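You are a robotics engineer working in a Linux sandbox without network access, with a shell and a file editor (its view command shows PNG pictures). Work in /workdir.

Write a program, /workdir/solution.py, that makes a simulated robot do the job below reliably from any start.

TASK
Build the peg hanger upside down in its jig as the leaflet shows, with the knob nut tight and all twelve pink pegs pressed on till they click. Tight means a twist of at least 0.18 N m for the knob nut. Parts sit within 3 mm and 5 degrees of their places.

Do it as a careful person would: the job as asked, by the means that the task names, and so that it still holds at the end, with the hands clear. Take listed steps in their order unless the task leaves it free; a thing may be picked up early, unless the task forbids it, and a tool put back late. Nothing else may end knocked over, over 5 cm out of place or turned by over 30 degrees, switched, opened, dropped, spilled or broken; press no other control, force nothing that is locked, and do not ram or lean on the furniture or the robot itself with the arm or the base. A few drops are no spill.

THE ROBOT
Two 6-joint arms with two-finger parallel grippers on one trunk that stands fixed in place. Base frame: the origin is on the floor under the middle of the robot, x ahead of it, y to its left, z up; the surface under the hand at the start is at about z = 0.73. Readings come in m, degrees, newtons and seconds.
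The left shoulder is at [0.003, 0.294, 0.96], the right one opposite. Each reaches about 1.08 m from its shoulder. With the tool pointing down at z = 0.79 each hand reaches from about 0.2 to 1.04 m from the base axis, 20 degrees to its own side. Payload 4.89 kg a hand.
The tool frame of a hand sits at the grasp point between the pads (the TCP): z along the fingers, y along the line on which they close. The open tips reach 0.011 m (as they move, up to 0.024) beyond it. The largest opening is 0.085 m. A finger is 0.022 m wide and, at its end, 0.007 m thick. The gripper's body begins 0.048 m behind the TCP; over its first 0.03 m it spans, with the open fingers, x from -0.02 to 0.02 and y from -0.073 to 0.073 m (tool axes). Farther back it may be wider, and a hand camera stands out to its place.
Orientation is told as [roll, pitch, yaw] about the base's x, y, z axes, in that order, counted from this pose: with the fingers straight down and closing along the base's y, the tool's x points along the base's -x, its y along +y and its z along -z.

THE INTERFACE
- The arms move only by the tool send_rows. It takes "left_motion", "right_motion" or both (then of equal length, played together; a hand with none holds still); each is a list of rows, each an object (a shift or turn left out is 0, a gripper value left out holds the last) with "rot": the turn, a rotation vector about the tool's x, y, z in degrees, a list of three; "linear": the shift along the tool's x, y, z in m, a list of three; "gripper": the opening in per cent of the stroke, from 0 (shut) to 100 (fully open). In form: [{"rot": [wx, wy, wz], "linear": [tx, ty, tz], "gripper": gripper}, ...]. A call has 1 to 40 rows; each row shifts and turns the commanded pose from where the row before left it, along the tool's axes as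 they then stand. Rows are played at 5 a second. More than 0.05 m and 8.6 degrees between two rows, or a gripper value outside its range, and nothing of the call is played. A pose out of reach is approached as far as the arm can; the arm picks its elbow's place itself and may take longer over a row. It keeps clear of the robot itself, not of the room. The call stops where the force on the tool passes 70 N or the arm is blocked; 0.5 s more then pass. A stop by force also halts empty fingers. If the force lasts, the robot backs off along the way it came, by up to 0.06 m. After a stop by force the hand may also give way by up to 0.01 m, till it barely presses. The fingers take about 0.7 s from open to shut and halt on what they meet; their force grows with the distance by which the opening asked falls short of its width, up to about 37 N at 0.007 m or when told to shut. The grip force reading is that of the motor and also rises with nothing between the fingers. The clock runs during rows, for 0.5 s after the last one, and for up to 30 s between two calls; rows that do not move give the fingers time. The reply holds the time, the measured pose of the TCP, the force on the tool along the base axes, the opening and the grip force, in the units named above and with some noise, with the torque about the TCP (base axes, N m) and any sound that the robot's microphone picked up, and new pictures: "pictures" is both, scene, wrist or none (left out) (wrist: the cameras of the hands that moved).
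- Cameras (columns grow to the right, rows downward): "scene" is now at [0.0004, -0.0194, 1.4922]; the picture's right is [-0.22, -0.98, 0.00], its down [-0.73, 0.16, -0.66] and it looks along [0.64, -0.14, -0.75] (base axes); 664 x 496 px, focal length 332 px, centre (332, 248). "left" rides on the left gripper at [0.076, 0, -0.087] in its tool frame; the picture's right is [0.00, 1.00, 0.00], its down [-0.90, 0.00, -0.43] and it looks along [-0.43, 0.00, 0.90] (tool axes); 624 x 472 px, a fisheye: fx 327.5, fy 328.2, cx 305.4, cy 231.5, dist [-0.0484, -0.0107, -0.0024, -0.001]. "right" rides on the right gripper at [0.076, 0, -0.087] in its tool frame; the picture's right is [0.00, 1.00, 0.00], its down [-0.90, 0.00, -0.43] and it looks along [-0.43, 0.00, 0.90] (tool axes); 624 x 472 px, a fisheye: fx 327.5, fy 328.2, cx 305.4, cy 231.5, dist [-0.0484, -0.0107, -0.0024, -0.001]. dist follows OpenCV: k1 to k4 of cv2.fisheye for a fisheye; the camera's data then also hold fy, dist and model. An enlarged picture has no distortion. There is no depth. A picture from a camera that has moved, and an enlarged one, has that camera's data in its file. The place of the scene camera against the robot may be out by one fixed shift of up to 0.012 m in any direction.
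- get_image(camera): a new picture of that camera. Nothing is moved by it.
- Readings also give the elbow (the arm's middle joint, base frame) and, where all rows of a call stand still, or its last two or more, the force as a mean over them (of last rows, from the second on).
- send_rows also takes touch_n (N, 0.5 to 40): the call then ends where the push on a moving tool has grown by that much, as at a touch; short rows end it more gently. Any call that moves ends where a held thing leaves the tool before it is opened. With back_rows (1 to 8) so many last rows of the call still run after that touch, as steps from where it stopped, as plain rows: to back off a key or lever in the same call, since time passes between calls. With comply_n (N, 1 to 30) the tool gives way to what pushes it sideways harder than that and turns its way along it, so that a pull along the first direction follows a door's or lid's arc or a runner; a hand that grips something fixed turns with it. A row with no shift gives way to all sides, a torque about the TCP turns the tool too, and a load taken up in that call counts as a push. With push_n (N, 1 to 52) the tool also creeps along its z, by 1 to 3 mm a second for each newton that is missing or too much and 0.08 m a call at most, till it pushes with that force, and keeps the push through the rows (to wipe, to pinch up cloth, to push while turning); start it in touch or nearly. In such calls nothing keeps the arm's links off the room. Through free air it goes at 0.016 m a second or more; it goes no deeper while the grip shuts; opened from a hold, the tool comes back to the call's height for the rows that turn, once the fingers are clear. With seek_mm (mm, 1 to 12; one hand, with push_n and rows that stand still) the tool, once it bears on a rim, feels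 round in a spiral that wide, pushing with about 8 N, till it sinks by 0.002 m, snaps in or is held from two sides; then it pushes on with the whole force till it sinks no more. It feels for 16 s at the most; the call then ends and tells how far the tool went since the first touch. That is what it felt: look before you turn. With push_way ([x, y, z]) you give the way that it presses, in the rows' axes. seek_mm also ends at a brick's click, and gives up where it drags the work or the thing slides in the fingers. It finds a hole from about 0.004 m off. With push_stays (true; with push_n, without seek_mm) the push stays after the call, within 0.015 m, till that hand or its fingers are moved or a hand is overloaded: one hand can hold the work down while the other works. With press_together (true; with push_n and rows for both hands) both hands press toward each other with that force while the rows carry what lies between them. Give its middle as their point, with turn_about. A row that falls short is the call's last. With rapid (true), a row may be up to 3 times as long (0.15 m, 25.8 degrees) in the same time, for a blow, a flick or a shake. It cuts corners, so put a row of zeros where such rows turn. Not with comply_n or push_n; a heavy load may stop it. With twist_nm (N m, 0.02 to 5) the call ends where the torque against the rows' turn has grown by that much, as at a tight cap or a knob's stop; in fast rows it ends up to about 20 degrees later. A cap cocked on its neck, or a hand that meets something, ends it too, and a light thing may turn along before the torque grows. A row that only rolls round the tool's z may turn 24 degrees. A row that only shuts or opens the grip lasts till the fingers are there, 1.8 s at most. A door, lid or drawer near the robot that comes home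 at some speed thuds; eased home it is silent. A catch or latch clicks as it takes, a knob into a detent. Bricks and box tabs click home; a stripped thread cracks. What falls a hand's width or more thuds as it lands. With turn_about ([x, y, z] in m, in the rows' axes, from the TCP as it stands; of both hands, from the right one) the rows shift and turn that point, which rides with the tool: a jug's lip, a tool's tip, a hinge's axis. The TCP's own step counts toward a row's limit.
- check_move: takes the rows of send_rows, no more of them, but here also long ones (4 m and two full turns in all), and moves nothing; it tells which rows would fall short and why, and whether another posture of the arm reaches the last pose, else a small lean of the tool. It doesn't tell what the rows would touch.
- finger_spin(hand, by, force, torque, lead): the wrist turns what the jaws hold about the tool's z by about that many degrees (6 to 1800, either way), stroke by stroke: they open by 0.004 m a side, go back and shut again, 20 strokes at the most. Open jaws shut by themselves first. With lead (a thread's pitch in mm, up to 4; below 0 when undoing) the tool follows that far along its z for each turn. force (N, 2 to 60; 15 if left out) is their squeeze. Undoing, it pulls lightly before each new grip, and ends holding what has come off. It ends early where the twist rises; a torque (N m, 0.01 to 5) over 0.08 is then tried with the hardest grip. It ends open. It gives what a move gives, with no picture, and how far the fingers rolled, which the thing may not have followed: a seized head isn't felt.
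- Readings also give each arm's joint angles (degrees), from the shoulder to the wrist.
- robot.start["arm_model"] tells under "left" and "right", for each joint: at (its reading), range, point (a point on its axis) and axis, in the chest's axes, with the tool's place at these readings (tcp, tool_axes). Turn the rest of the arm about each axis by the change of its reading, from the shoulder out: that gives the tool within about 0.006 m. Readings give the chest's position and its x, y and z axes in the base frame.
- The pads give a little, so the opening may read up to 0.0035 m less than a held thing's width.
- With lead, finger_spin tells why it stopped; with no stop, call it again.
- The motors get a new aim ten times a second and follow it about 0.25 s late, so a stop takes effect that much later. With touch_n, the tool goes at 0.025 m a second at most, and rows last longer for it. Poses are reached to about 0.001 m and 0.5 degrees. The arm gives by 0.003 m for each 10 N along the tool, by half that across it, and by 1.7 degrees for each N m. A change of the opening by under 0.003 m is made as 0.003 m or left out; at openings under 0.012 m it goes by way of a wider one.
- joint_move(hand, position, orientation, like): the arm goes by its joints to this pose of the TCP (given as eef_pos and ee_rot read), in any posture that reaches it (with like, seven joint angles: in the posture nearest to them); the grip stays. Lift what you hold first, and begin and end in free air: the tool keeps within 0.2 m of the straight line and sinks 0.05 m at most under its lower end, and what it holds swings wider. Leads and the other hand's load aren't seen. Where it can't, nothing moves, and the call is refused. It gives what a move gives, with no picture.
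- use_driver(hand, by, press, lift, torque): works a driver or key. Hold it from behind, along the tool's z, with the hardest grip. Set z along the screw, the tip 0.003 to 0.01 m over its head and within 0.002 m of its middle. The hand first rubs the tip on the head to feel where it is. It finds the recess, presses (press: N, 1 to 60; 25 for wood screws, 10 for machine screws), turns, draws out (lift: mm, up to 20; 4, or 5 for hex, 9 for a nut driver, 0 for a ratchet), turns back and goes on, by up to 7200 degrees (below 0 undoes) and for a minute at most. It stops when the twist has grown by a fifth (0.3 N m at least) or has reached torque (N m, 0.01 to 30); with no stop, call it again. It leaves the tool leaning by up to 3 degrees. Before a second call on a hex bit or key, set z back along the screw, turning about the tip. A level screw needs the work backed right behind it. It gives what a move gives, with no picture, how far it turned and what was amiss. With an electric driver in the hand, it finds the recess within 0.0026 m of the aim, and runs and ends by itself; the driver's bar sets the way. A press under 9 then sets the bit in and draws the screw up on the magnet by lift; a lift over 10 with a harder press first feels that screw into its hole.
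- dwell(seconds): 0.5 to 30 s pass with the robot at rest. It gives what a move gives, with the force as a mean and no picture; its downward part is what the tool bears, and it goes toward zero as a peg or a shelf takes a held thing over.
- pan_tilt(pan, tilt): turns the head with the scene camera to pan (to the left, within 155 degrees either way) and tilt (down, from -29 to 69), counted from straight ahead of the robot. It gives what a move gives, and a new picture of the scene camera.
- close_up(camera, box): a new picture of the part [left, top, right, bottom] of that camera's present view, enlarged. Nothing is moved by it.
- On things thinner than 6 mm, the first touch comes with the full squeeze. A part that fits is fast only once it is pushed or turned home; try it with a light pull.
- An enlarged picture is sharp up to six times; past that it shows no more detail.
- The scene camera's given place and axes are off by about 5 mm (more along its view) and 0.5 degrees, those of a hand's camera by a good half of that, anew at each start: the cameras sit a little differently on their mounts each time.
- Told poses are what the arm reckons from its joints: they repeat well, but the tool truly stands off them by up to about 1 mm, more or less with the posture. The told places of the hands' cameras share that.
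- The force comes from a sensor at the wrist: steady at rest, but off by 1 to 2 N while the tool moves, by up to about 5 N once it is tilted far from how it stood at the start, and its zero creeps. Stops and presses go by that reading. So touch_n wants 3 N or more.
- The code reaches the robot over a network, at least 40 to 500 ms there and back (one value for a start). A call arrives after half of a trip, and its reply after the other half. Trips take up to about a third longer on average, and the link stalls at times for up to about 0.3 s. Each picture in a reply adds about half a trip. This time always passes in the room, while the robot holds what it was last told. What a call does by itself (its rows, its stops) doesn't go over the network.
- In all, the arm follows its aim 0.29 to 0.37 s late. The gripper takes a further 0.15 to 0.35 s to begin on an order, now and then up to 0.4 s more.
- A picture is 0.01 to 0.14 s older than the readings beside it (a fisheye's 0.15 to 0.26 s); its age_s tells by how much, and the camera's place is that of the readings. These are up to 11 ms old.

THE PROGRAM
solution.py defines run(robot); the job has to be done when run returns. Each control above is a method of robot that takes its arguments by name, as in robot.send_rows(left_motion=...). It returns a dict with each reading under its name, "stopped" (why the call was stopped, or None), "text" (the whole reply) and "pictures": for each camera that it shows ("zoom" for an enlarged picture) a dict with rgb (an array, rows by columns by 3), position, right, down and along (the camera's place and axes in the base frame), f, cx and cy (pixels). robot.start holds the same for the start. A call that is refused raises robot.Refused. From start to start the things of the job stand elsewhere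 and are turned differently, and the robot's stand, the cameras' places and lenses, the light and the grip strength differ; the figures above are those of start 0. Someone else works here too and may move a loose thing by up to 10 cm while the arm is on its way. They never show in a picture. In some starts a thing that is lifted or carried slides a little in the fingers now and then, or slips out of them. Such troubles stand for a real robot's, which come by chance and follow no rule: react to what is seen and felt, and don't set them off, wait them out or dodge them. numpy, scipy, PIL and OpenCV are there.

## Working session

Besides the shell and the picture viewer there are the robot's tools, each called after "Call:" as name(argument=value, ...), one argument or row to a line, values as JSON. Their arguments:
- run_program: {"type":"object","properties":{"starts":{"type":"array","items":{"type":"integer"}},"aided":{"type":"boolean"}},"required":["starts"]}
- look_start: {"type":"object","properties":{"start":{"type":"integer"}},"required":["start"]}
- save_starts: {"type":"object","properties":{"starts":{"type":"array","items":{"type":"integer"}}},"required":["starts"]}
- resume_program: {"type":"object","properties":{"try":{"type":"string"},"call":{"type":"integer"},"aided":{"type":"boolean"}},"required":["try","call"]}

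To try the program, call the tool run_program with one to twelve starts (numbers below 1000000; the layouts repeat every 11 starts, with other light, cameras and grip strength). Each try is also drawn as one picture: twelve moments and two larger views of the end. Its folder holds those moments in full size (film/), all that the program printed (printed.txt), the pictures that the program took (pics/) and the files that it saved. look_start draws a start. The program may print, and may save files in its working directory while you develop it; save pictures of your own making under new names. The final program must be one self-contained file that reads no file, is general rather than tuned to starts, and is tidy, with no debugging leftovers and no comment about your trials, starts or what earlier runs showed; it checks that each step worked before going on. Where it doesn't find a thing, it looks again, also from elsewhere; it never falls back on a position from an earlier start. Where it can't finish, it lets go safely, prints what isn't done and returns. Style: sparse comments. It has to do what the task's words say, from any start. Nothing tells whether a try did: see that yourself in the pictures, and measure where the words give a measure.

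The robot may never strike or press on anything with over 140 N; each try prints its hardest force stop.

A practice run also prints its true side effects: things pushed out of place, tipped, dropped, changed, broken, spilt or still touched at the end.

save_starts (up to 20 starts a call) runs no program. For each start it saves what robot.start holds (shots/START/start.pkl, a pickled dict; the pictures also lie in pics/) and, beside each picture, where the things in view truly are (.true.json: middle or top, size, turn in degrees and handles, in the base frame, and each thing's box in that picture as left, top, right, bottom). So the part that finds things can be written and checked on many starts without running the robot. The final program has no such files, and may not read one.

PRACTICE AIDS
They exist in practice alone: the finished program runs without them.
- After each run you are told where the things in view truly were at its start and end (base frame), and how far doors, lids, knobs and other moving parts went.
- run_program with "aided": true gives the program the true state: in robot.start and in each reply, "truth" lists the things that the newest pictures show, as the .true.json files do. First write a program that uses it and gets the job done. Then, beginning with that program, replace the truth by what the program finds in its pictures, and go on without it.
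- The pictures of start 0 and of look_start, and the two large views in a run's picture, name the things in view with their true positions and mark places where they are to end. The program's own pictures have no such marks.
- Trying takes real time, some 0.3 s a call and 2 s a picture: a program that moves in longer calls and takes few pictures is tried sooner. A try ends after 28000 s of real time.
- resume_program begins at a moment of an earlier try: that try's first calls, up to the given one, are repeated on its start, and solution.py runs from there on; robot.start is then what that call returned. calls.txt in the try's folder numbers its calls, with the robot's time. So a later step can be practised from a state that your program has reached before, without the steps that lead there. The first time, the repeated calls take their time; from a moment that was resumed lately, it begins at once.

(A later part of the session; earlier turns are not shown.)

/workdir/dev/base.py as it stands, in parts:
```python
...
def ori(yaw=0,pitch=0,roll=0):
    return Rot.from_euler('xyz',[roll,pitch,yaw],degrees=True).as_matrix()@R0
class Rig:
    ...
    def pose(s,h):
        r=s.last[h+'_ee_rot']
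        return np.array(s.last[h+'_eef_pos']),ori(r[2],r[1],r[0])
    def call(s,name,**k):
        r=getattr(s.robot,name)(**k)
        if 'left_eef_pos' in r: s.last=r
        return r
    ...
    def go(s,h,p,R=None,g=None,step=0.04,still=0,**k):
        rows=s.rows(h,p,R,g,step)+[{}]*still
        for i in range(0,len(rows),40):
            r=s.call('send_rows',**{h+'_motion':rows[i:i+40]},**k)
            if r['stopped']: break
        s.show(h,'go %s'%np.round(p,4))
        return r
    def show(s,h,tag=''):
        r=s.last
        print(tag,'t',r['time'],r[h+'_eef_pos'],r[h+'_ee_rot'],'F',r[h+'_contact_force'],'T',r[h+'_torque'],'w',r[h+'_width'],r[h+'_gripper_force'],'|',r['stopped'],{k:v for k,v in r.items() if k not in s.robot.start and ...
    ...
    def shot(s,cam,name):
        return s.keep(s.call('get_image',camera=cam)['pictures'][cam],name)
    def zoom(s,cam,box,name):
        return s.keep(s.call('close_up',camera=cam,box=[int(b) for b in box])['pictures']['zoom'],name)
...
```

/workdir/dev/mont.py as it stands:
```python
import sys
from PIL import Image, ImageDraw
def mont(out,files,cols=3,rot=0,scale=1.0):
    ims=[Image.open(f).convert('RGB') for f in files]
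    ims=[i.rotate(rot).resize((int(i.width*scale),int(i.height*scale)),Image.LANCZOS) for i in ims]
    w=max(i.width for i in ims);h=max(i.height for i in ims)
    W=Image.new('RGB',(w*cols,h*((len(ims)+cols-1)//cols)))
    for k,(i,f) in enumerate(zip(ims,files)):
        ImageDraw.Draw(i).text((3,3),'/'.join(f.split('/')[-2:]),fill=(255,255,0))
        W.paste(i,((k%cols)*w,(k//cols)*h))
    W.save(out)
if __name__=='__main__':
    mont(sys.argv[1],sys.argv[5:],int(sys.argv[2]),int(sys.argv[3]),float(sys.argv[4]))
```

View /workdir/v/a.png

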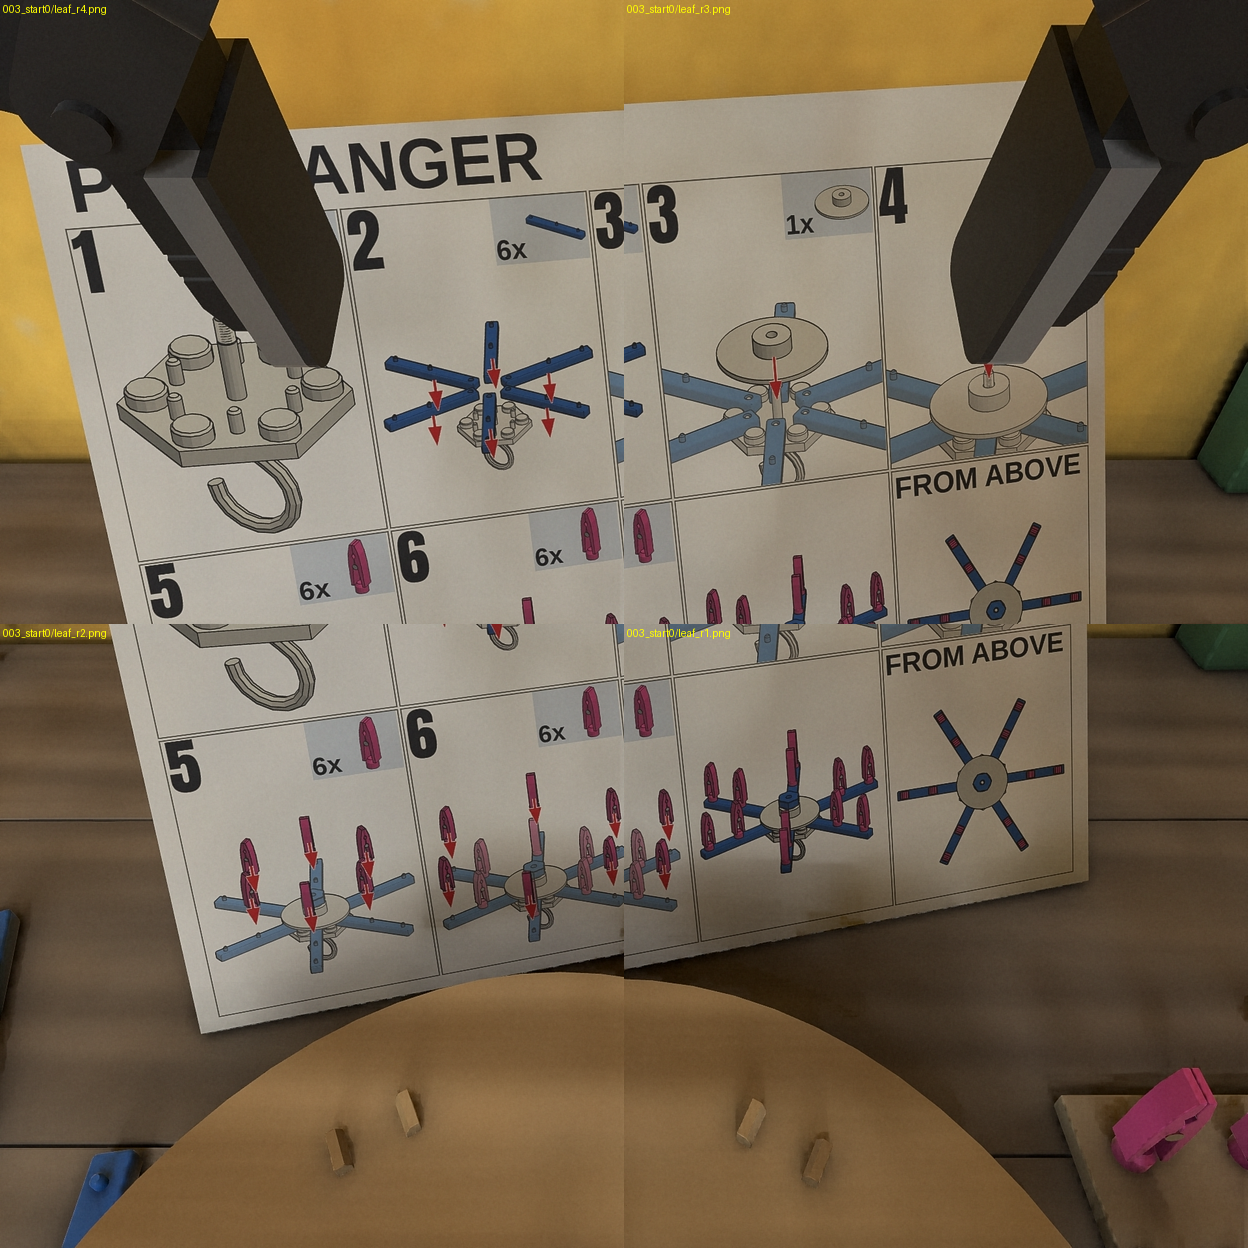

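View /workdir/v/b.png

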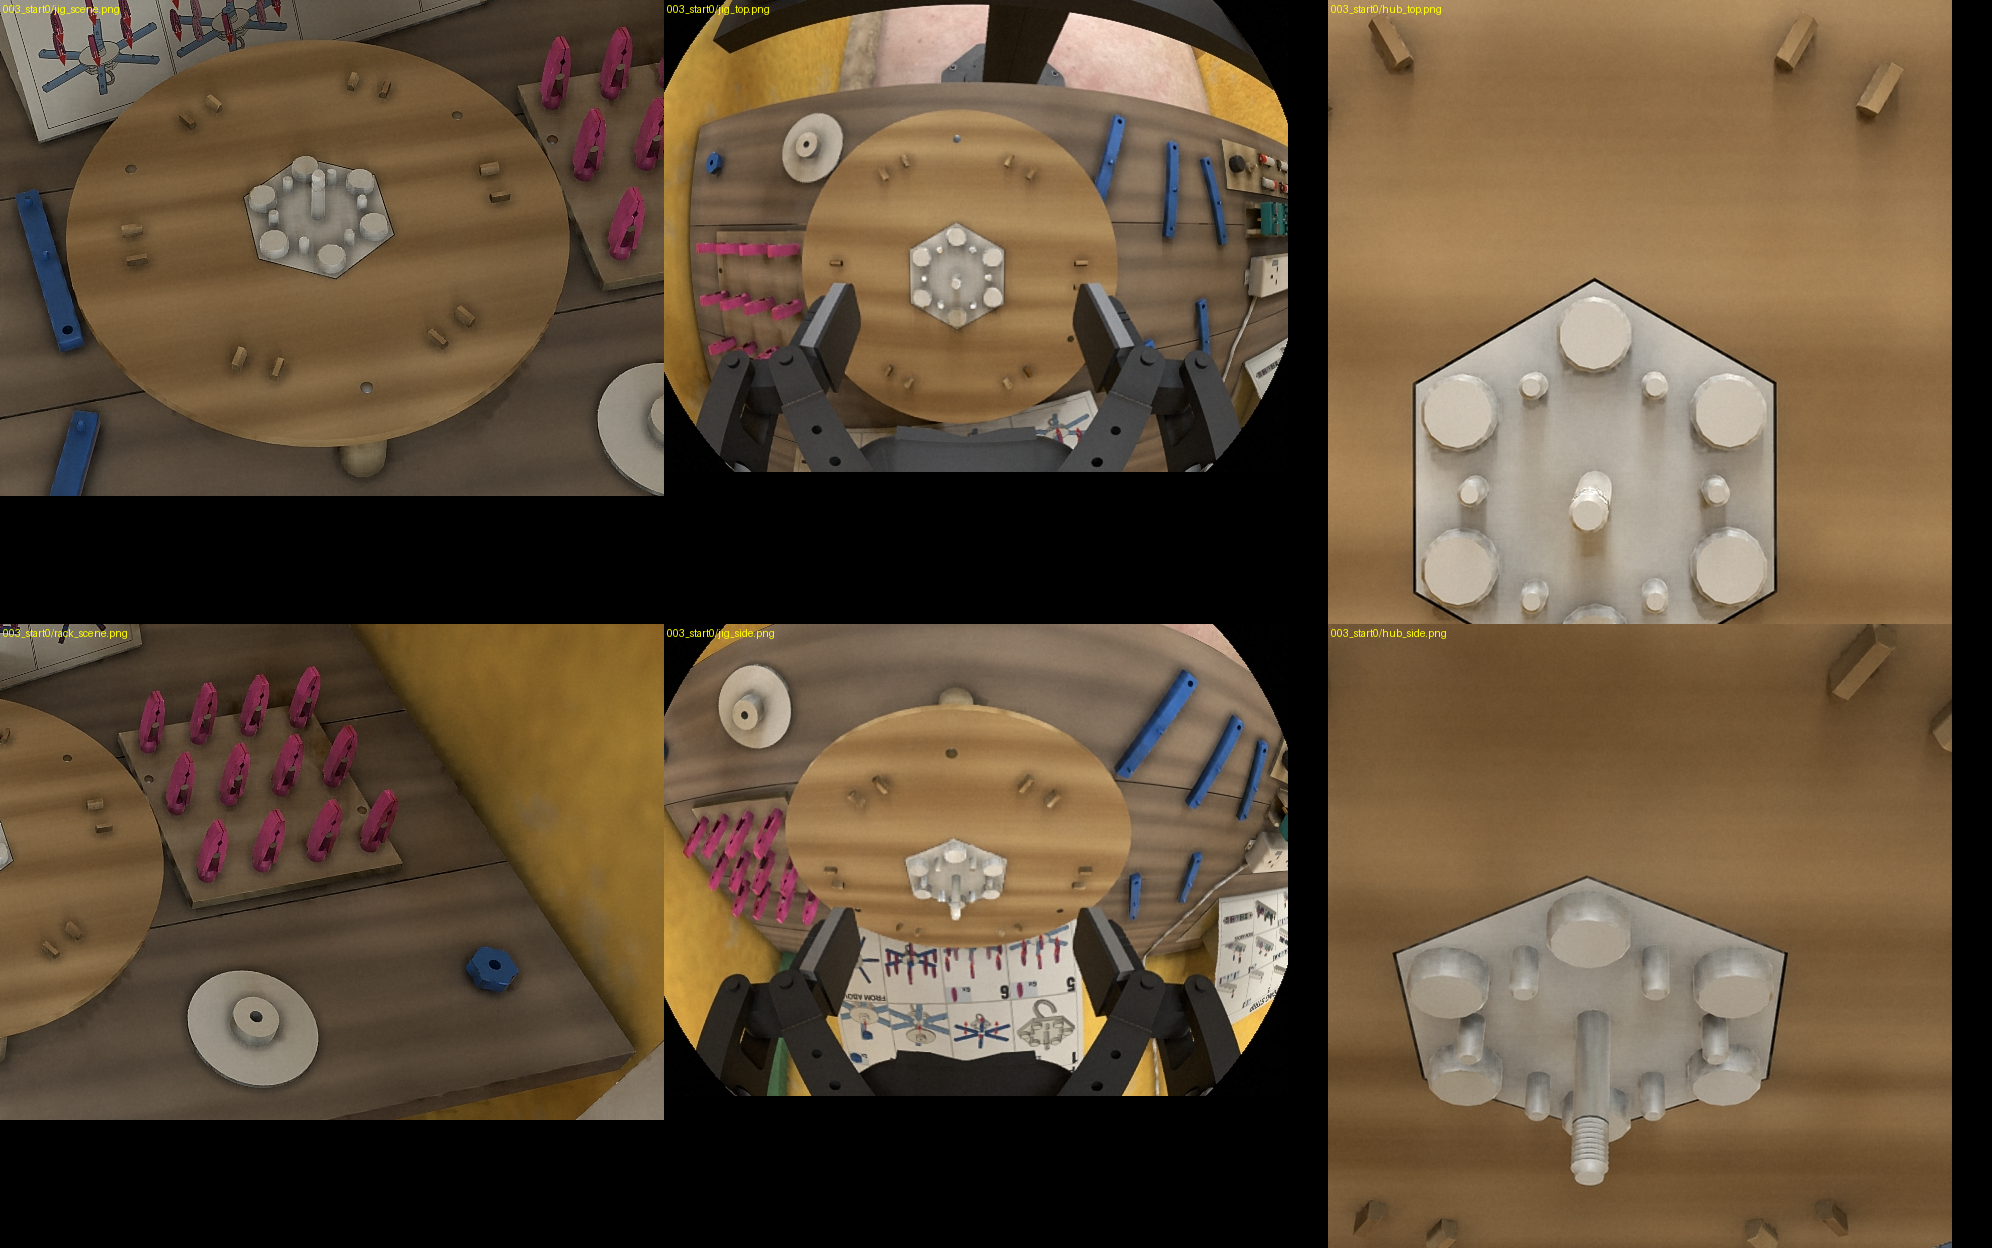

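View /workdir/v/c.png

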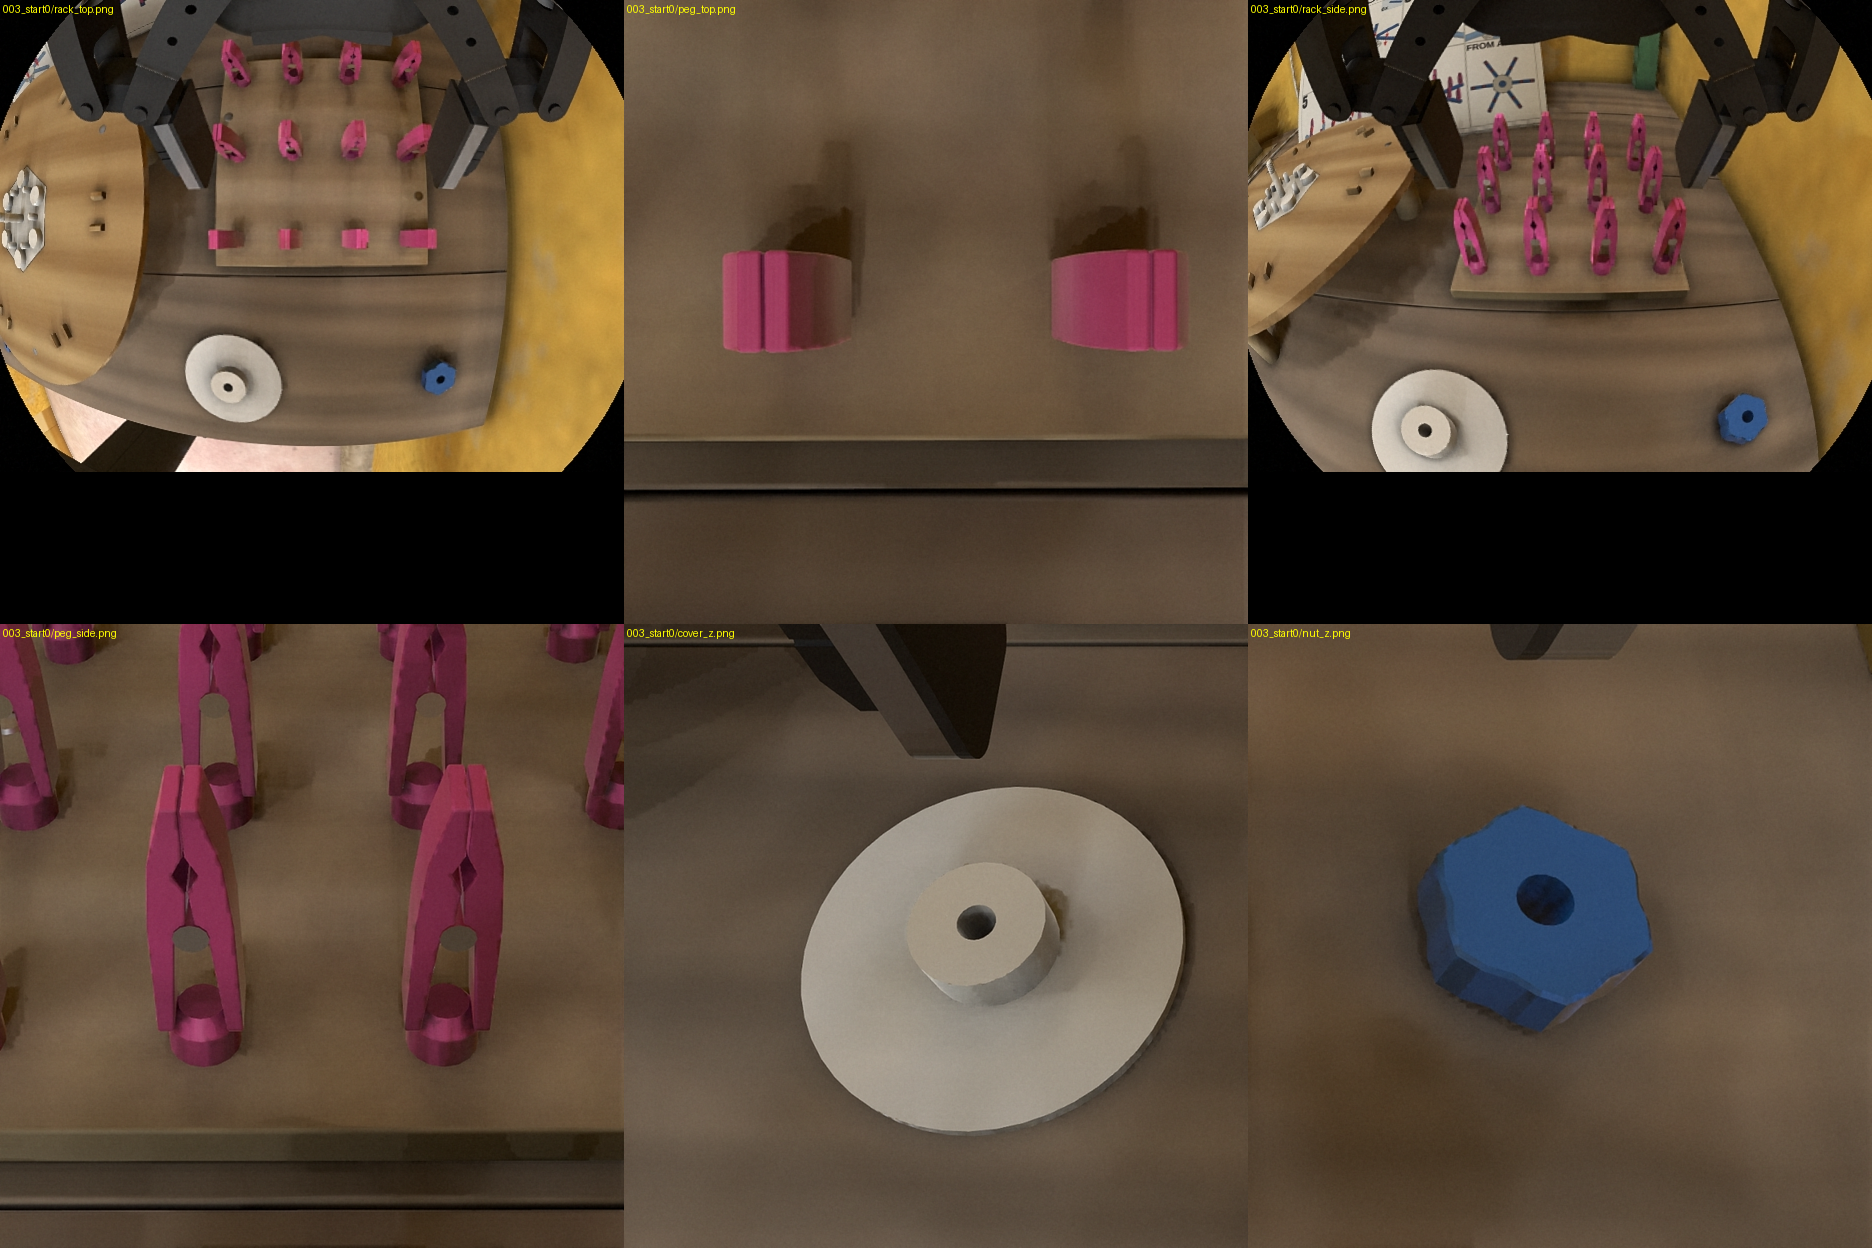

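View /workdir/v/d.png

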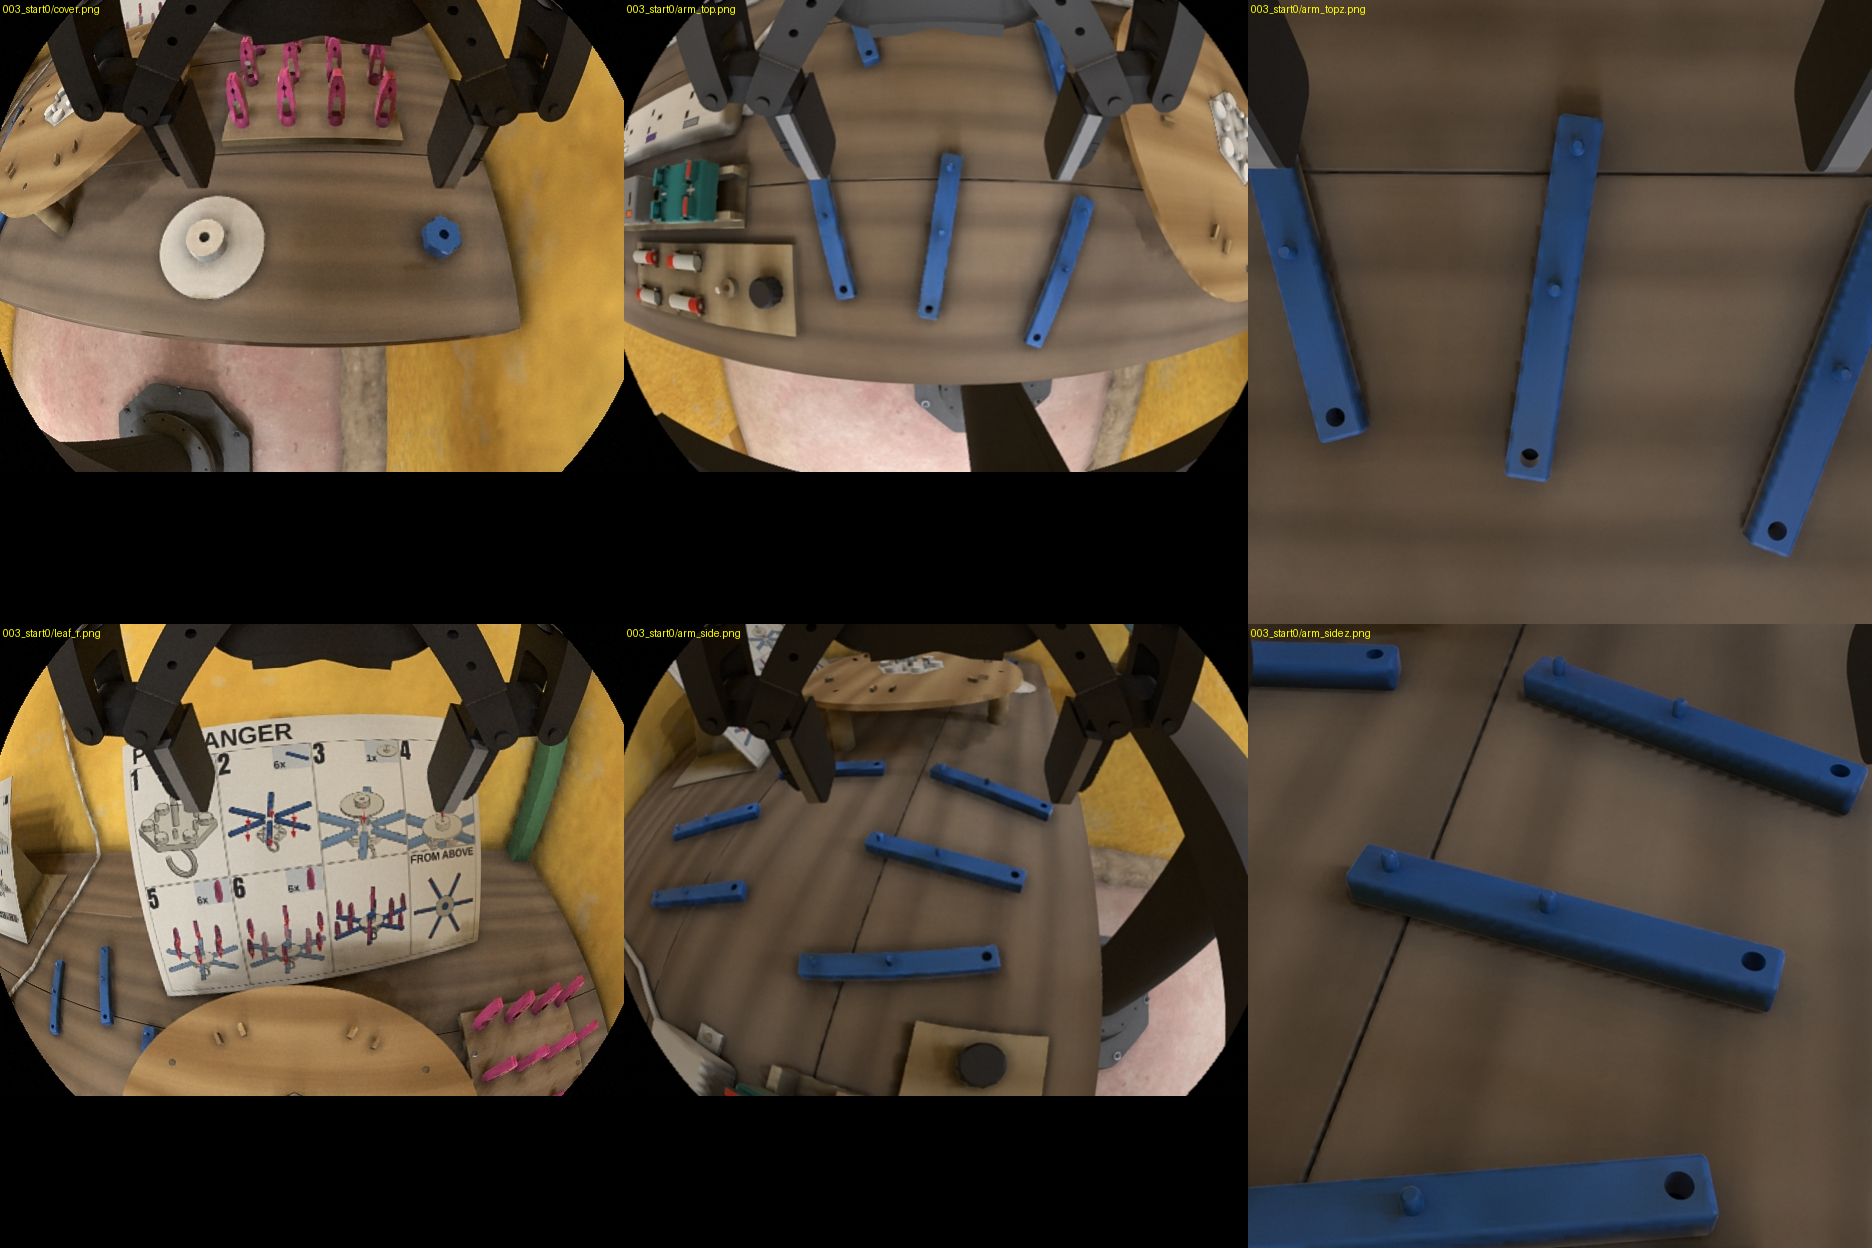

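```bash
cd /workdir; cat > dev/geo.py <<'EOF'
import numpy as np, pickle, cv2
from PIL import Image
def load(f): return pickle.load(open(f,'rb'))
def axes(p): return np.array([p['right'],p['down'],p['along']]).T
def ray(p,uv):
    uv=np.atleast_2d(np.array(uv,float))
    x=(uv[:,0]-p['cx'])/p['f'];y=(uv[:,1]-p['cy'])/p.get('fy',p['f'])
    if 'dist' in p:
        td=np.hypot(x,y);t=td.copy();k=p['dist']
        for _ in range(10):
            t=td/(1+k[0]*t**2+k[1]*t**4+k[2]*t**6+k[3]*t**8)
        s=np.sin(t)/np.maximum(td,1e-9);d=np.c_[x*s,y*s,np.cos(t)]
    else: d=np.c_[x,y,np.ones(len(x))]
    d=d@axes(p).T
    return d/np.linalg.norm(d,axis=1)[:,None]
def proj(p,P):
    P=np.asarray(P,float)
    c=(P-p['position'])@axes(p)
    if 'dist' in p:
        r=np.hypot(c[...,0],c[...,1]);t=np.arctan2(r,c[...,2]);k=p['dist']
        s=t*(1+k[0]*t**2+k[1]*t**4+k[2]*t**6+k[3]*t**8)/np.maximum(r,1e-9)
    else: s=1/c[...,2]
    return np.stack([c[...,0]*s*p['f']+p['cx'],c[...,1]*s*p.get('fy',p['f'])+p['cy']],-1)
def onz(p,uv,z):
    d=ray(p,uv);return p['position']+d*((z-p['position'][2])/d[:,2])[:,None]
def tri(obs):
    A=np.zeros((3,3));b=np.zeros(3)
    for p,uv in obs:
        d=ray(p,uv)[0];M=np.eye(3)-np.outer(d,d);A+=M;b+=M@p['position']
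    return np.linalg.solve(A,b)
EOF
cd dev; python3 -c "
from geo import *
np.set_printoptions(precision=4,suppress=True)
R='../runs/003_start0/'
a=load(R+'hub_top.pkl');b=load(R+'hub_side.pkl')
print({k:v for k,v in a.items() if k not in('rgb','read')},a['rgb'].shape)
o=np.array([1328,0]);o2=np.array([1328,624])
for n,u,v in [('v0',(1595,279),(1587,877)),('v1',(1414,383),(1394,953)),('v2',(1776,383),(1786,954)),('v3',(1776,592),(1767,1078)),('bolt top',(1588,515),(1589,1176)),('pin1',(1531,386),(1523,993)),('pin2',(1655,386),(1657,993)),('pin3',(1469,493),(1468,1058)),('pin4',(1716,493),(1716,1058)),('boss',(1594,335),(1590,944)),('guide',(1796,40),(1862,678))]:
    print(n,tri([(a,u-o),(b,v-o2)]))
a=load(R+'jig_top.pkl')
print(onz(a,[(802-664,265),(1118-664,265),(958-664,109),(958-664,423)],0.80))
"

```

```text
{'position': array([ 0.4798, -0.1297,  1.1006]), 'right': array([ 0.0033,  1.    , -0.0024]), 'down': array([ 1.    , -0.0033,  0.0024]), 'along': array([ 0.0024, -0.0024, -1.    ]), 'f': 1231.6, 'cx': 313.4, 'cy': 313.8, 'age_s': 0.227} (624, 624, 3)
v0 [ 0.4722 -0.1414  0.81  ]
v1 [ 0.4966 -0.1843  0.8103]
v2 [ 0.4969 -0.0987  0.8104]
v3 [ 0.5461 -0.0989  0.8106]
bolt top [ 0.5211 -0.1414  0.8515]
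pin1 [ 0.4968 -0.1556  0.8211]
pin2 [ 0.4969 -0.1272  0.821 ]
pin3 [ 0.521  -0.1698  0.8215]
pin4 [ 0.5212 -0.1135  0.8214]
boss [ 0.4853 -0.1412  0.817 ]
guide [ 0.4172 -0.0941  0.8154]
[[ 0.5144 -0.3031  0.8   ]
 [ 0.5145  0.0184  0.8   ]
 [ 0.3618 -0.1411  0.8   ]
 [ 0.6841 -0.1432  0.8   ]]
```

```bash
cd /workdir; cat >> dev/base.py <<'EOF'
    def cam(s,h):
        p,R=s.pose(h); c=dict(s.robot.start['pictures'][h]) if h in s.robot.start['pictures'] else dict(f=327.5,fy=328.2,cx=305.4,cy=231.5,dist=[-0.0484,-0.0107,-0.0024,-0.001])
        c.update(position=p+R@[0.0765,0,-0.087],right=R@[0,1,0],down=R@[-.902,0,-.432],along=R@[-.432,0,.902]); return c
    def zat(s,h,P,rad,name,cam=None):
        c=cam or s.cam(h)
        pts=np.array(P)+rad*np.array([c['right'],-c['right'],c['down'],-c['down']])
        uv=proj(c,pts);lo=np.maximum(uv.min(0),0);hi=np.minimum(uv.max(0),[623,471])
        return s.zoom(h,[*lo,*hi],name)
EOF
cat > dev/e2.py <<'EOF'
def run(robot):
    g=Rig(robot)
    H=np.array([0.52,-0.14,0.81])
    g.go('left',[0.45,0.25,1.05],ori())
    for h,park in (('right',[0.45,-0.45,1.05]),('left',[0.45,0.25,1.05])):
        g.go(h,H+[0,0,0.12],ori())
        for i in range(3): g.go(h,H+[0,0,0.12],ori())
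        g.call('dwell',seconds=1); g.show(h,'dwell')
        for i in range(3): g.call('send_rows',**{h+'_motion':[{}]}); g.show(h,'still')
        for i in range(4): g.call('send_rows',**{h+'_motion':[{'linear':[0,0.0002,0]}]}); g.show(h,'+0.2y')
        for i in range(4): g.call('send_rows',**{h+'_motion':[{'linear':[0,-0.0002,0]}]}); g.show(h,'-0.2y')
        for i in range(3): g.call('send_rows',**{h+'_motion':[{'linear':[-0.001,0,0]}]}); g.show(h,'+1x')
        for i in range(3): g.call('send_rows',**{h+'_motion':[{'linear':[0.001,0,0]}]}); g.show(h,'-1x')
        V=[(0,0,0,0,.08),(60,0,0,0,.08),(120,0,0,0,.08),(120,0,0,0,.2),(0,0,0,0,.2),(-120,0,0,0,.2),(-120,0,0,0,.08),(-60,0,0,0,.08),(0,0,.06,0,.08),(0,0,.03,.06,.08),(0,0,.03,-.06,.08),(0,25,.04,0,.08),(0,-20,-.03,0,.08),(0,0,0,0,.08)]
        for i,(yaw,pitch,dx,dy,dz) in enumerate(V):
            g.go(h,H+[dx,dy,dz],ori(yaw,pitch),still=2)
            g.zat(h,H,0.058,f'cal_{h}_{i}')
        g.shot(h,f'full_{h}')
        g.go(h,park,ori())
EOF
cat dev/geo.py dev/base.py dev/e2.py > solution.py
```

```text
(no output)
```

Call:
run_program(
  starts=[0],
  aided=true,
)

```text
start 0: the program ran to its end; ended at 147 s after 105 calls; force stops 0; side effects: none; picture: runs/004_start0/film.png
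truly, at the start (base frame, m): hanger arm middle [0.394, 0.041, 0.739], turned -21.0 degrees; hanger arm middle [0.423, 0.141, 0.739], turned -8.0 degrees; hanger arm middle [0.435, 0.232, 0.739], turned 15.0 degrees; hanger arm middle [0.573, 0.032, 0.739], turned 8.0 degrees; hanger arm middle [0.686, 0.133, 0.739], turned 23.0 degrees; hanger arm middle [0.641, 0.224, 0.739], turned 19.0 degrees; hub cover middle [0.371, -0.33, 0.738], turned -73.0 degrees; knob nut middle [0.374, -0.518, 0.738], turned -118.0 degrees; hanger peg middle [0.5, -0.343, 0.771], turned -90.0 degrees; hanger peg middle [0.5, -0.389, 0.771], turned -90.0 degrees; hanger peg middle [0.5, -0.435, 0.771], turned -90.0 degrees; hanger peg middle [0.5, -0.481, 0.771], turned -90.0 degrees; hanger peg middle [0.57, -0.343, 0.771], turned -90.0 degrees; hanger peg middle [0.57, -0.389, 0.771], turned -90.0 degrees; hanger peg middle [0.57, -0.435, 0.771], turned -90.0 degrees; hanger peg middle [0.57, -0.481, 0.771], turned -90.0 degrees
truly, at the end (base frame, m): hanger arm middle [0.394, 0.041, 0.739], turned -21.0 degrees; hanger arm middle [0.423, 0.141, 0.739], turned -8.0 degrees; hanger arm middle [0.435, 0.232, 0.739], turned 15.0 degrees; hanger arm middle [0.573, 0.032, 0.739], turned 8.0 degrees; hanger arm middle [0.686, 0.133, 0.739], turned 23.0 degrees; hanger arm middle [0.641, 0.224, 0.739], turned 19.0 degrees; hub cover middle [0.371, -0.33, 0.738], turned -73.0 degrees; knob nut middle [0.374, -0.518, 0.738], turned -118.0 degrees; hanger peg middle [0.5, -0.343, 0.771], turned -90.0 degrees; hanger peg middle [0.5, -0.389, 0.771], turned -90.0 degrees; hanger peg middle [0.5, -0.435, 0.771], turned -90.0 degrees; hanger peg middle [0.5, -0.481, 0.771], turned -90.0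 degrees; hanger peg middle [0.57, -0.343, 0.771], turned -90.0 degrees; hanger peg middle [0.57, -0.389, 0.771], turned -90.0 degrees; hanger peg middle [0.57, -0.435, 0.771], turned -90.0 degrees; hanger peg middle [0.57, -0.481, 0.771], turned -90.0 degrees
": [90.0, -250.0]}
go [ 0.52 -0.14  0.89] t 123.3 [0.5204, -0.1404, 0.8901] [0.1, -0.2, -120.0] F [0.2, 0.2, 0.3] T [-0.03, 0.02, 0.0] w 0.0851 0.1 | None {'left_mean force': [0.4, 0.0, -0.41], 'right_mean force': [0.3, -0.08, -0.2], "left joints allow a turn about the tool's z of": [90.0, -250.0]}
go [ 0.52 -0.14  0.89] t 126.6 [0.5203, -0.1396, 0.8902] [0.2, 0.0, -60.3] F [0.0, 0.1, -0.1] T [-0.02, -0.02, -0.01] w 0.0851 0.1 | None {'left_mean force': [0.02, 0.16, -0.01], 'right_mean force': [0.3, -0.14, -0.26], "left joints allow a turn about the tool's z of": [150.0, -190.0]}
go [ 0.58 -0.14  0.89] t 130.0 [0.5801, -0.1399, 0.8897] [0.3, 0.1, 0.3] F [-0.7, 0.0, 0.3] T [-0.01, -0.11, -0.01] w 0.0851 0.1 | None {'left_mean force': [-0.37, 0.11, -0.13], 'right_mean force': [0.32, -0.15, -0.33], "left joints allow a turn about the tool's z of": [210.0, -130.0]}
go [ 0.55 -0.08  0.89] t 132.1 [0.5492, -0.0799, 0.8902] [-0.3, -0.2, 0.2] F [0.2, -0.1, -0.5] T [0.02, 0.0, 0.0] w 0.0851 0.1 | None {'left_mean force': [-0.31, 0.44, -0.32], 'right_mean force': [0.23, -0.42, -0.28], "left joints allow a turn about the tool's z of": [210.0, -140.0]}
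go [ 0.55 -0.2   0.89] t 134.6 [0.5493, -0.1998, 0.8895] [-0.1, 0.1, -0.1] F [0.1, 0.7, 0.1] T [-0.1, 0.02, -0.01] w 0.0851 0.0 | None {'left_mean force': [0.1, 0.07, 0.07], 'right_mean force': [0.1, -0.31, -0.14], "left joints allow a turn about the tool's z of": [210.0, -130.0]}
go [ 0.56 -0.14  0.89] t 137.2 [0.5602, -0.1399, 0.891] [0.1, 25.2, -0.2] F [-0.6, 0.3, 0.0] T [-0.04, -0.09, -0.01] w 0.0851 0.0 | None {'left_mean force': [-0.73, 0.19, 0.09], 'right_mean force': [0.04, -0.44, -0.2], "left joints allow a turn about the tool's z of": [200.0, -140.0]}
go [ 0.49 -0.14  0.89] t 140.1 [0.4905, -0.1399, 0.8891] [0.0, -20.1, 0.4] F [0.6, 0.2, -0.4] T [-0.01, 0.04, 0.0] w 0.0851 0.0 | None {'left_mean force': [0.89, 0.48, -0.01], 'right_mean force': [0.24, -0.7, -0.19], "left joints allow a turn about the tool's z of": [220.0, -130.0]}
go [ 0.52 -0.14  0.89] t 142.5 [0.5197, -0.1402, 0.8903] [0.2, 0.0, -0.2] F [-0.3, 0.2, -0.1] T [-0.04, -0.06, -0.01] w 0.0851 0.0 | None {'left_mean force': [-0.59, 0.34, -0.46], 'right_mean force': [0.13, -0.74, 0.06], "left joints allow a turn about the tool's z of": [210.0, -130.0]}
go [0.45 0.25 1.05] t 146.6 [0.4504, 0.2503, 1.0487] [-0.2, 0.2, -0.2] F [-0.1, 0.3, -0.3] T [-0.03, -0.04, 0.0] w 0.0851 0.0 | None {"left joints allow a turn about the tool's z of": [180.0, -170.0]}
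```

```bash
cd /workdir; R=$(ls -d runs/* | tail -1); echo $R; cut -d'F' -f1 $R/printed.txt | head -40
```

```text
runs/004_start0
go [0.45 0.25 1.05] t 2.0 [0.4498, 0.25, 1.0496] [-0.1, -0.1, 0.0] 
go [ 0.52 -0.14  0.93] t 4.6 [0.5194, -0.1403, 0.9299] [-0.1, 0.1, 0.0] 
go [ 0.52 -0.14  0.93] t 5.7 [0.5204, -0.1407, 0.9299] [0.0, 0.1, 0.0] 
go [ 0.52 -0.14  0.93] t 6.7 [0.5196, -0.1394, 0.9298] [0.0, 0.1, 0.0] 
go [ 0.52 -0.14  0.93] t 7.7 [0.5206, -0.1397, 0.9299] [-0.1, -0.4, 0.0] 
dwell t 9.4 [0.5206, -0.1397, 0.9299] [-0.1, -0.4, 0.0] 
still t 10.4 [0.5205, -0.1397, 0.9299] [-0.1, -0.4, 0.0] 
still t 11.5 [0.5205, -0.1397, 0.9299] [-0.1, -0.4, 0.0] 
still t 12.5 [0.5206, -0.1397, 0.9299] [-0.1, -0.4, 0.0] 
+0.2y t 13.6 [0.5205, -0.1397, 0.9299] [-0.1, -0.4, 0.0] 
+0.2y t 14.6 [0.5205, -0.1397, 0.9299] [-0.1, -0.4, 0.0] 
+0.2y t 15.6 [0.5206, -0.1397, 0.9299] [-0.1, -0.4, 0.0] 
+0.2y t 16.7 [0.5205, -0.1397, 0.9299] [-0.1, -0.4, 0.0] 
-0.2y t 17.7 [0.5205, -0.1397, 0.9299] [-0.1, -0.4, 0.0] 
-0.2y t 18.8 [0.5206, -0.1397, 0.9299] [-0.1, -0.4, 0.0] 
-0.2y t 19.8 [0.5205, -0.1397, 0.9299] [-0.1, -0.4, 0.0] 
-0.2y t 20.8 [0.5205, -0.1397, 0.9299] [-0.1, -0.4, 0.0] 
+1x t 21.9 [0.5214, -0.1398, 0.9298] [-0.1, -0.4, 0.0] 
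+1x t 22.9 [0.5227, -0.1402, 0.93] [-0.1, -0.4, 0.0] 
+1x t 24.0 [0.5233, -0.1407, 0.9299] [-0.1, -0.4, 0.0] 
-1x t 25.0 [0.5224, -0.14, 0.9299] [-0.1, -0.4, 0.0] 
-1x t 26.1 [0.5217, -0.14, 0.9297] [-0.1, -0.4, 0.0] 
-1x t 27.1 [0.5205, -0.1396, 0.9301] [-0.1, -0.4, 0.0] 
go [ 0.52 -0.14  0.89] t 28.7 [0.5192, -0.1403, 0.8901] [0.0, 0.1, 0.0] 
go [ 0.52 -0.14  0.89] t 32.1 [0.5202, -0.1405, 0.8902] [0.2, 0.0, 60.0] 
go [ 0.52 -0.14  0.89] t 35.4 [0.5203, -0.1396, 0.8906] [-0.1, -0.1, 120.0] 
go [ 0.52 -0.14  1.01] t 37.8 [0.5199, -0.1399, 1.0102] [-0.1, -0.1, 120.0] 
go [ 0.52 -0.14  1.01] t 42.5 [0.52, -0.14, 1.01] [-0.3, 0.1, 0.1] 
go [ 0.52 -0.14  1.01] t 47.5 [0.5198, -0.14, 1.0101] [-0.1, 0.3, -120.1] 
go [ 0.52 -0.14  0.89] t 50.0 [0.5202, -0.1399, 0.89] [0.1, 0.2, -120.1] 
go [ 0.52 -0.14  0.89] t 53.4 [0.5206, -0.1399, 0.8897] [-0.1, -0.2, -60.2] 
go [ 0.58 -0.14  0.89] t 56.7 [0.5798, -0.1401, 0.8895] [-0.1, 0.1, 0.1] 
go [ 0.55 -0.08  0.89] t 58.9 [0.5498, -0.0795, 0.8897] [-0.1, 0.1, 0.1] 
go [ 0.55 -0.2   0.89] t 61.6 [0.5497, -0.1998, 0.8897] [0.1, 0.0, 0.1] 
go [ 0.56 -0.14  0.89] t 64.2 [0.5598, -0.1407, 0.8908] [0.1, 24.8, 0.1] 
go [ 0.49 -0.14  0.89] t 67.2 [0.4907, -0.1403, 0.8897] [0.1, -20.0, 0.0] 
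go [ 0.52 -0.14  0.89] t 69.5 [0.5202, -0.14, 0.89] [-0.2, 0.3, -0.2] 
go [ 0.45 -0.45  1.05] t 73.2 [0.4483, -0.4492, 1.0495] [0.0, -0.1, -0.2] 
go [ 0.52 -0.14  0.93] t 77.1 [0.5207, -0.1397, 0.9306] [0.1, -0.1, 0.0] 
go [ 0.52 -0.14  0.93] t 79.1 [0.5199, -0.1394, 0.9306] [-0.4, 0.0, 0.0] 
```

```bash
cd /workdir; R=runs/004_start0; cut -d'F' -f1 $R/printed.txt | sed -n 39,62p; python3 dev/mont.py v/a.png 5 0 0.6 $R/cal_right_{0,1,3,8,9,11,12}.png $R/cal_left_{0,1,3,8,9,12}.png $R/full_*.png
```

```text
go [ 0.52 -0.14  0.93] t 77.1 [0.5207, -0.1397, 0.9306] [0.1, -0.1, 0.0] 
go [ 0.52 -0.14  0.93] t 79.1 [0.5199, -0.1394, 0.9306] [-0.4, 0.0, 0.0] 
go [ 0.52 -0.14  0.93] t 80.1 [0.5196, -0.1406, 0.9297] [0.1, -0.1, 0.0] 
go [ 0.52 -0.14  0.93] t 81.2 [0.5207, -0.1399, 0.9297] [0.1, -0.1, 0.0] 
dwell t 82.8 [0.5205, -0.1401, 0.9298] [0.1, -0.1, 0.0] 
still t 83.9 [0.5205, -0.1401, 0.9298] [0.1, -0.1, 0.0] 
still t 84.9 [0.5205, -0.1401, 0.9298] [0.1, -0.1, 0.0] 
still t 86.0 [0.5205, -0.1401, 0.9298] [0.1, -0.1, 0.0] 
+0.2y t 87.0 [0.5205, -0.1401, 0.9298] [0.1, -0.1, 0.0] 
+0.2y t 88.0 [0.5205, -0.1401, 0.9298] [0.1, -0.1, 0.0] 
+0.2y t 89.1 [0.5204, -0.1401, 0.9298] [0.1, -0.1, 0.0] 
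+0.2y t 90.1 [0.5207, -0.1391, 0.9298] [0.0, -0.1, 0.0] 
-0.2y t 91.2 [0.5207, -0.1391, 0.9298] [0.1, -0.1, 0.0] 
-0.2y t 92.2 [0.5203, -0.1402, 0.9297] [0.1, -0.1, 0.0] 
-0.2y t 93.2 [0.5204, -0.14, 0.9299] [0.1, -0.1, 0.0] 
-0.2y t 94.3 [0.5204, -0.14, 0.9299] [0.1, -0.1, 0.0] 
+1x t 95.3 [0.5214, -0.1402, 0.9299] [0.1, -0.1, 0.0] 
+1x t 96.4 [0.5225, -0.1404, 0.9299] [0.1, -0.1, 0.0] 
+1x t 97.4 [0.5237, -0.1406, 0.9299] [0.1, -0.1, 0.0] 
-1x t 98.5 [0.5225, -0.1405, 0.9299] [0.0, -0.1, 0.0] 
-1x t 99.5 [0.5215, -0.1401, 0.9299] [0.1, -0.1, 0.0] 
-1x t 100.5 [0.5205, -0.1398, 0.9299] [0.0, -0.1, 0.0] 
go [ 0.52 -0.14  0.89] t 102.0 [0.5199, -0.1399, 0.8901] [0.1, 0.3, 0.0] 
go [ 0.52 -0.14  0.89] t 105.3 [0.5199, -0.1399, 0.8903] [0.1, 0.3, 59.8] 
```

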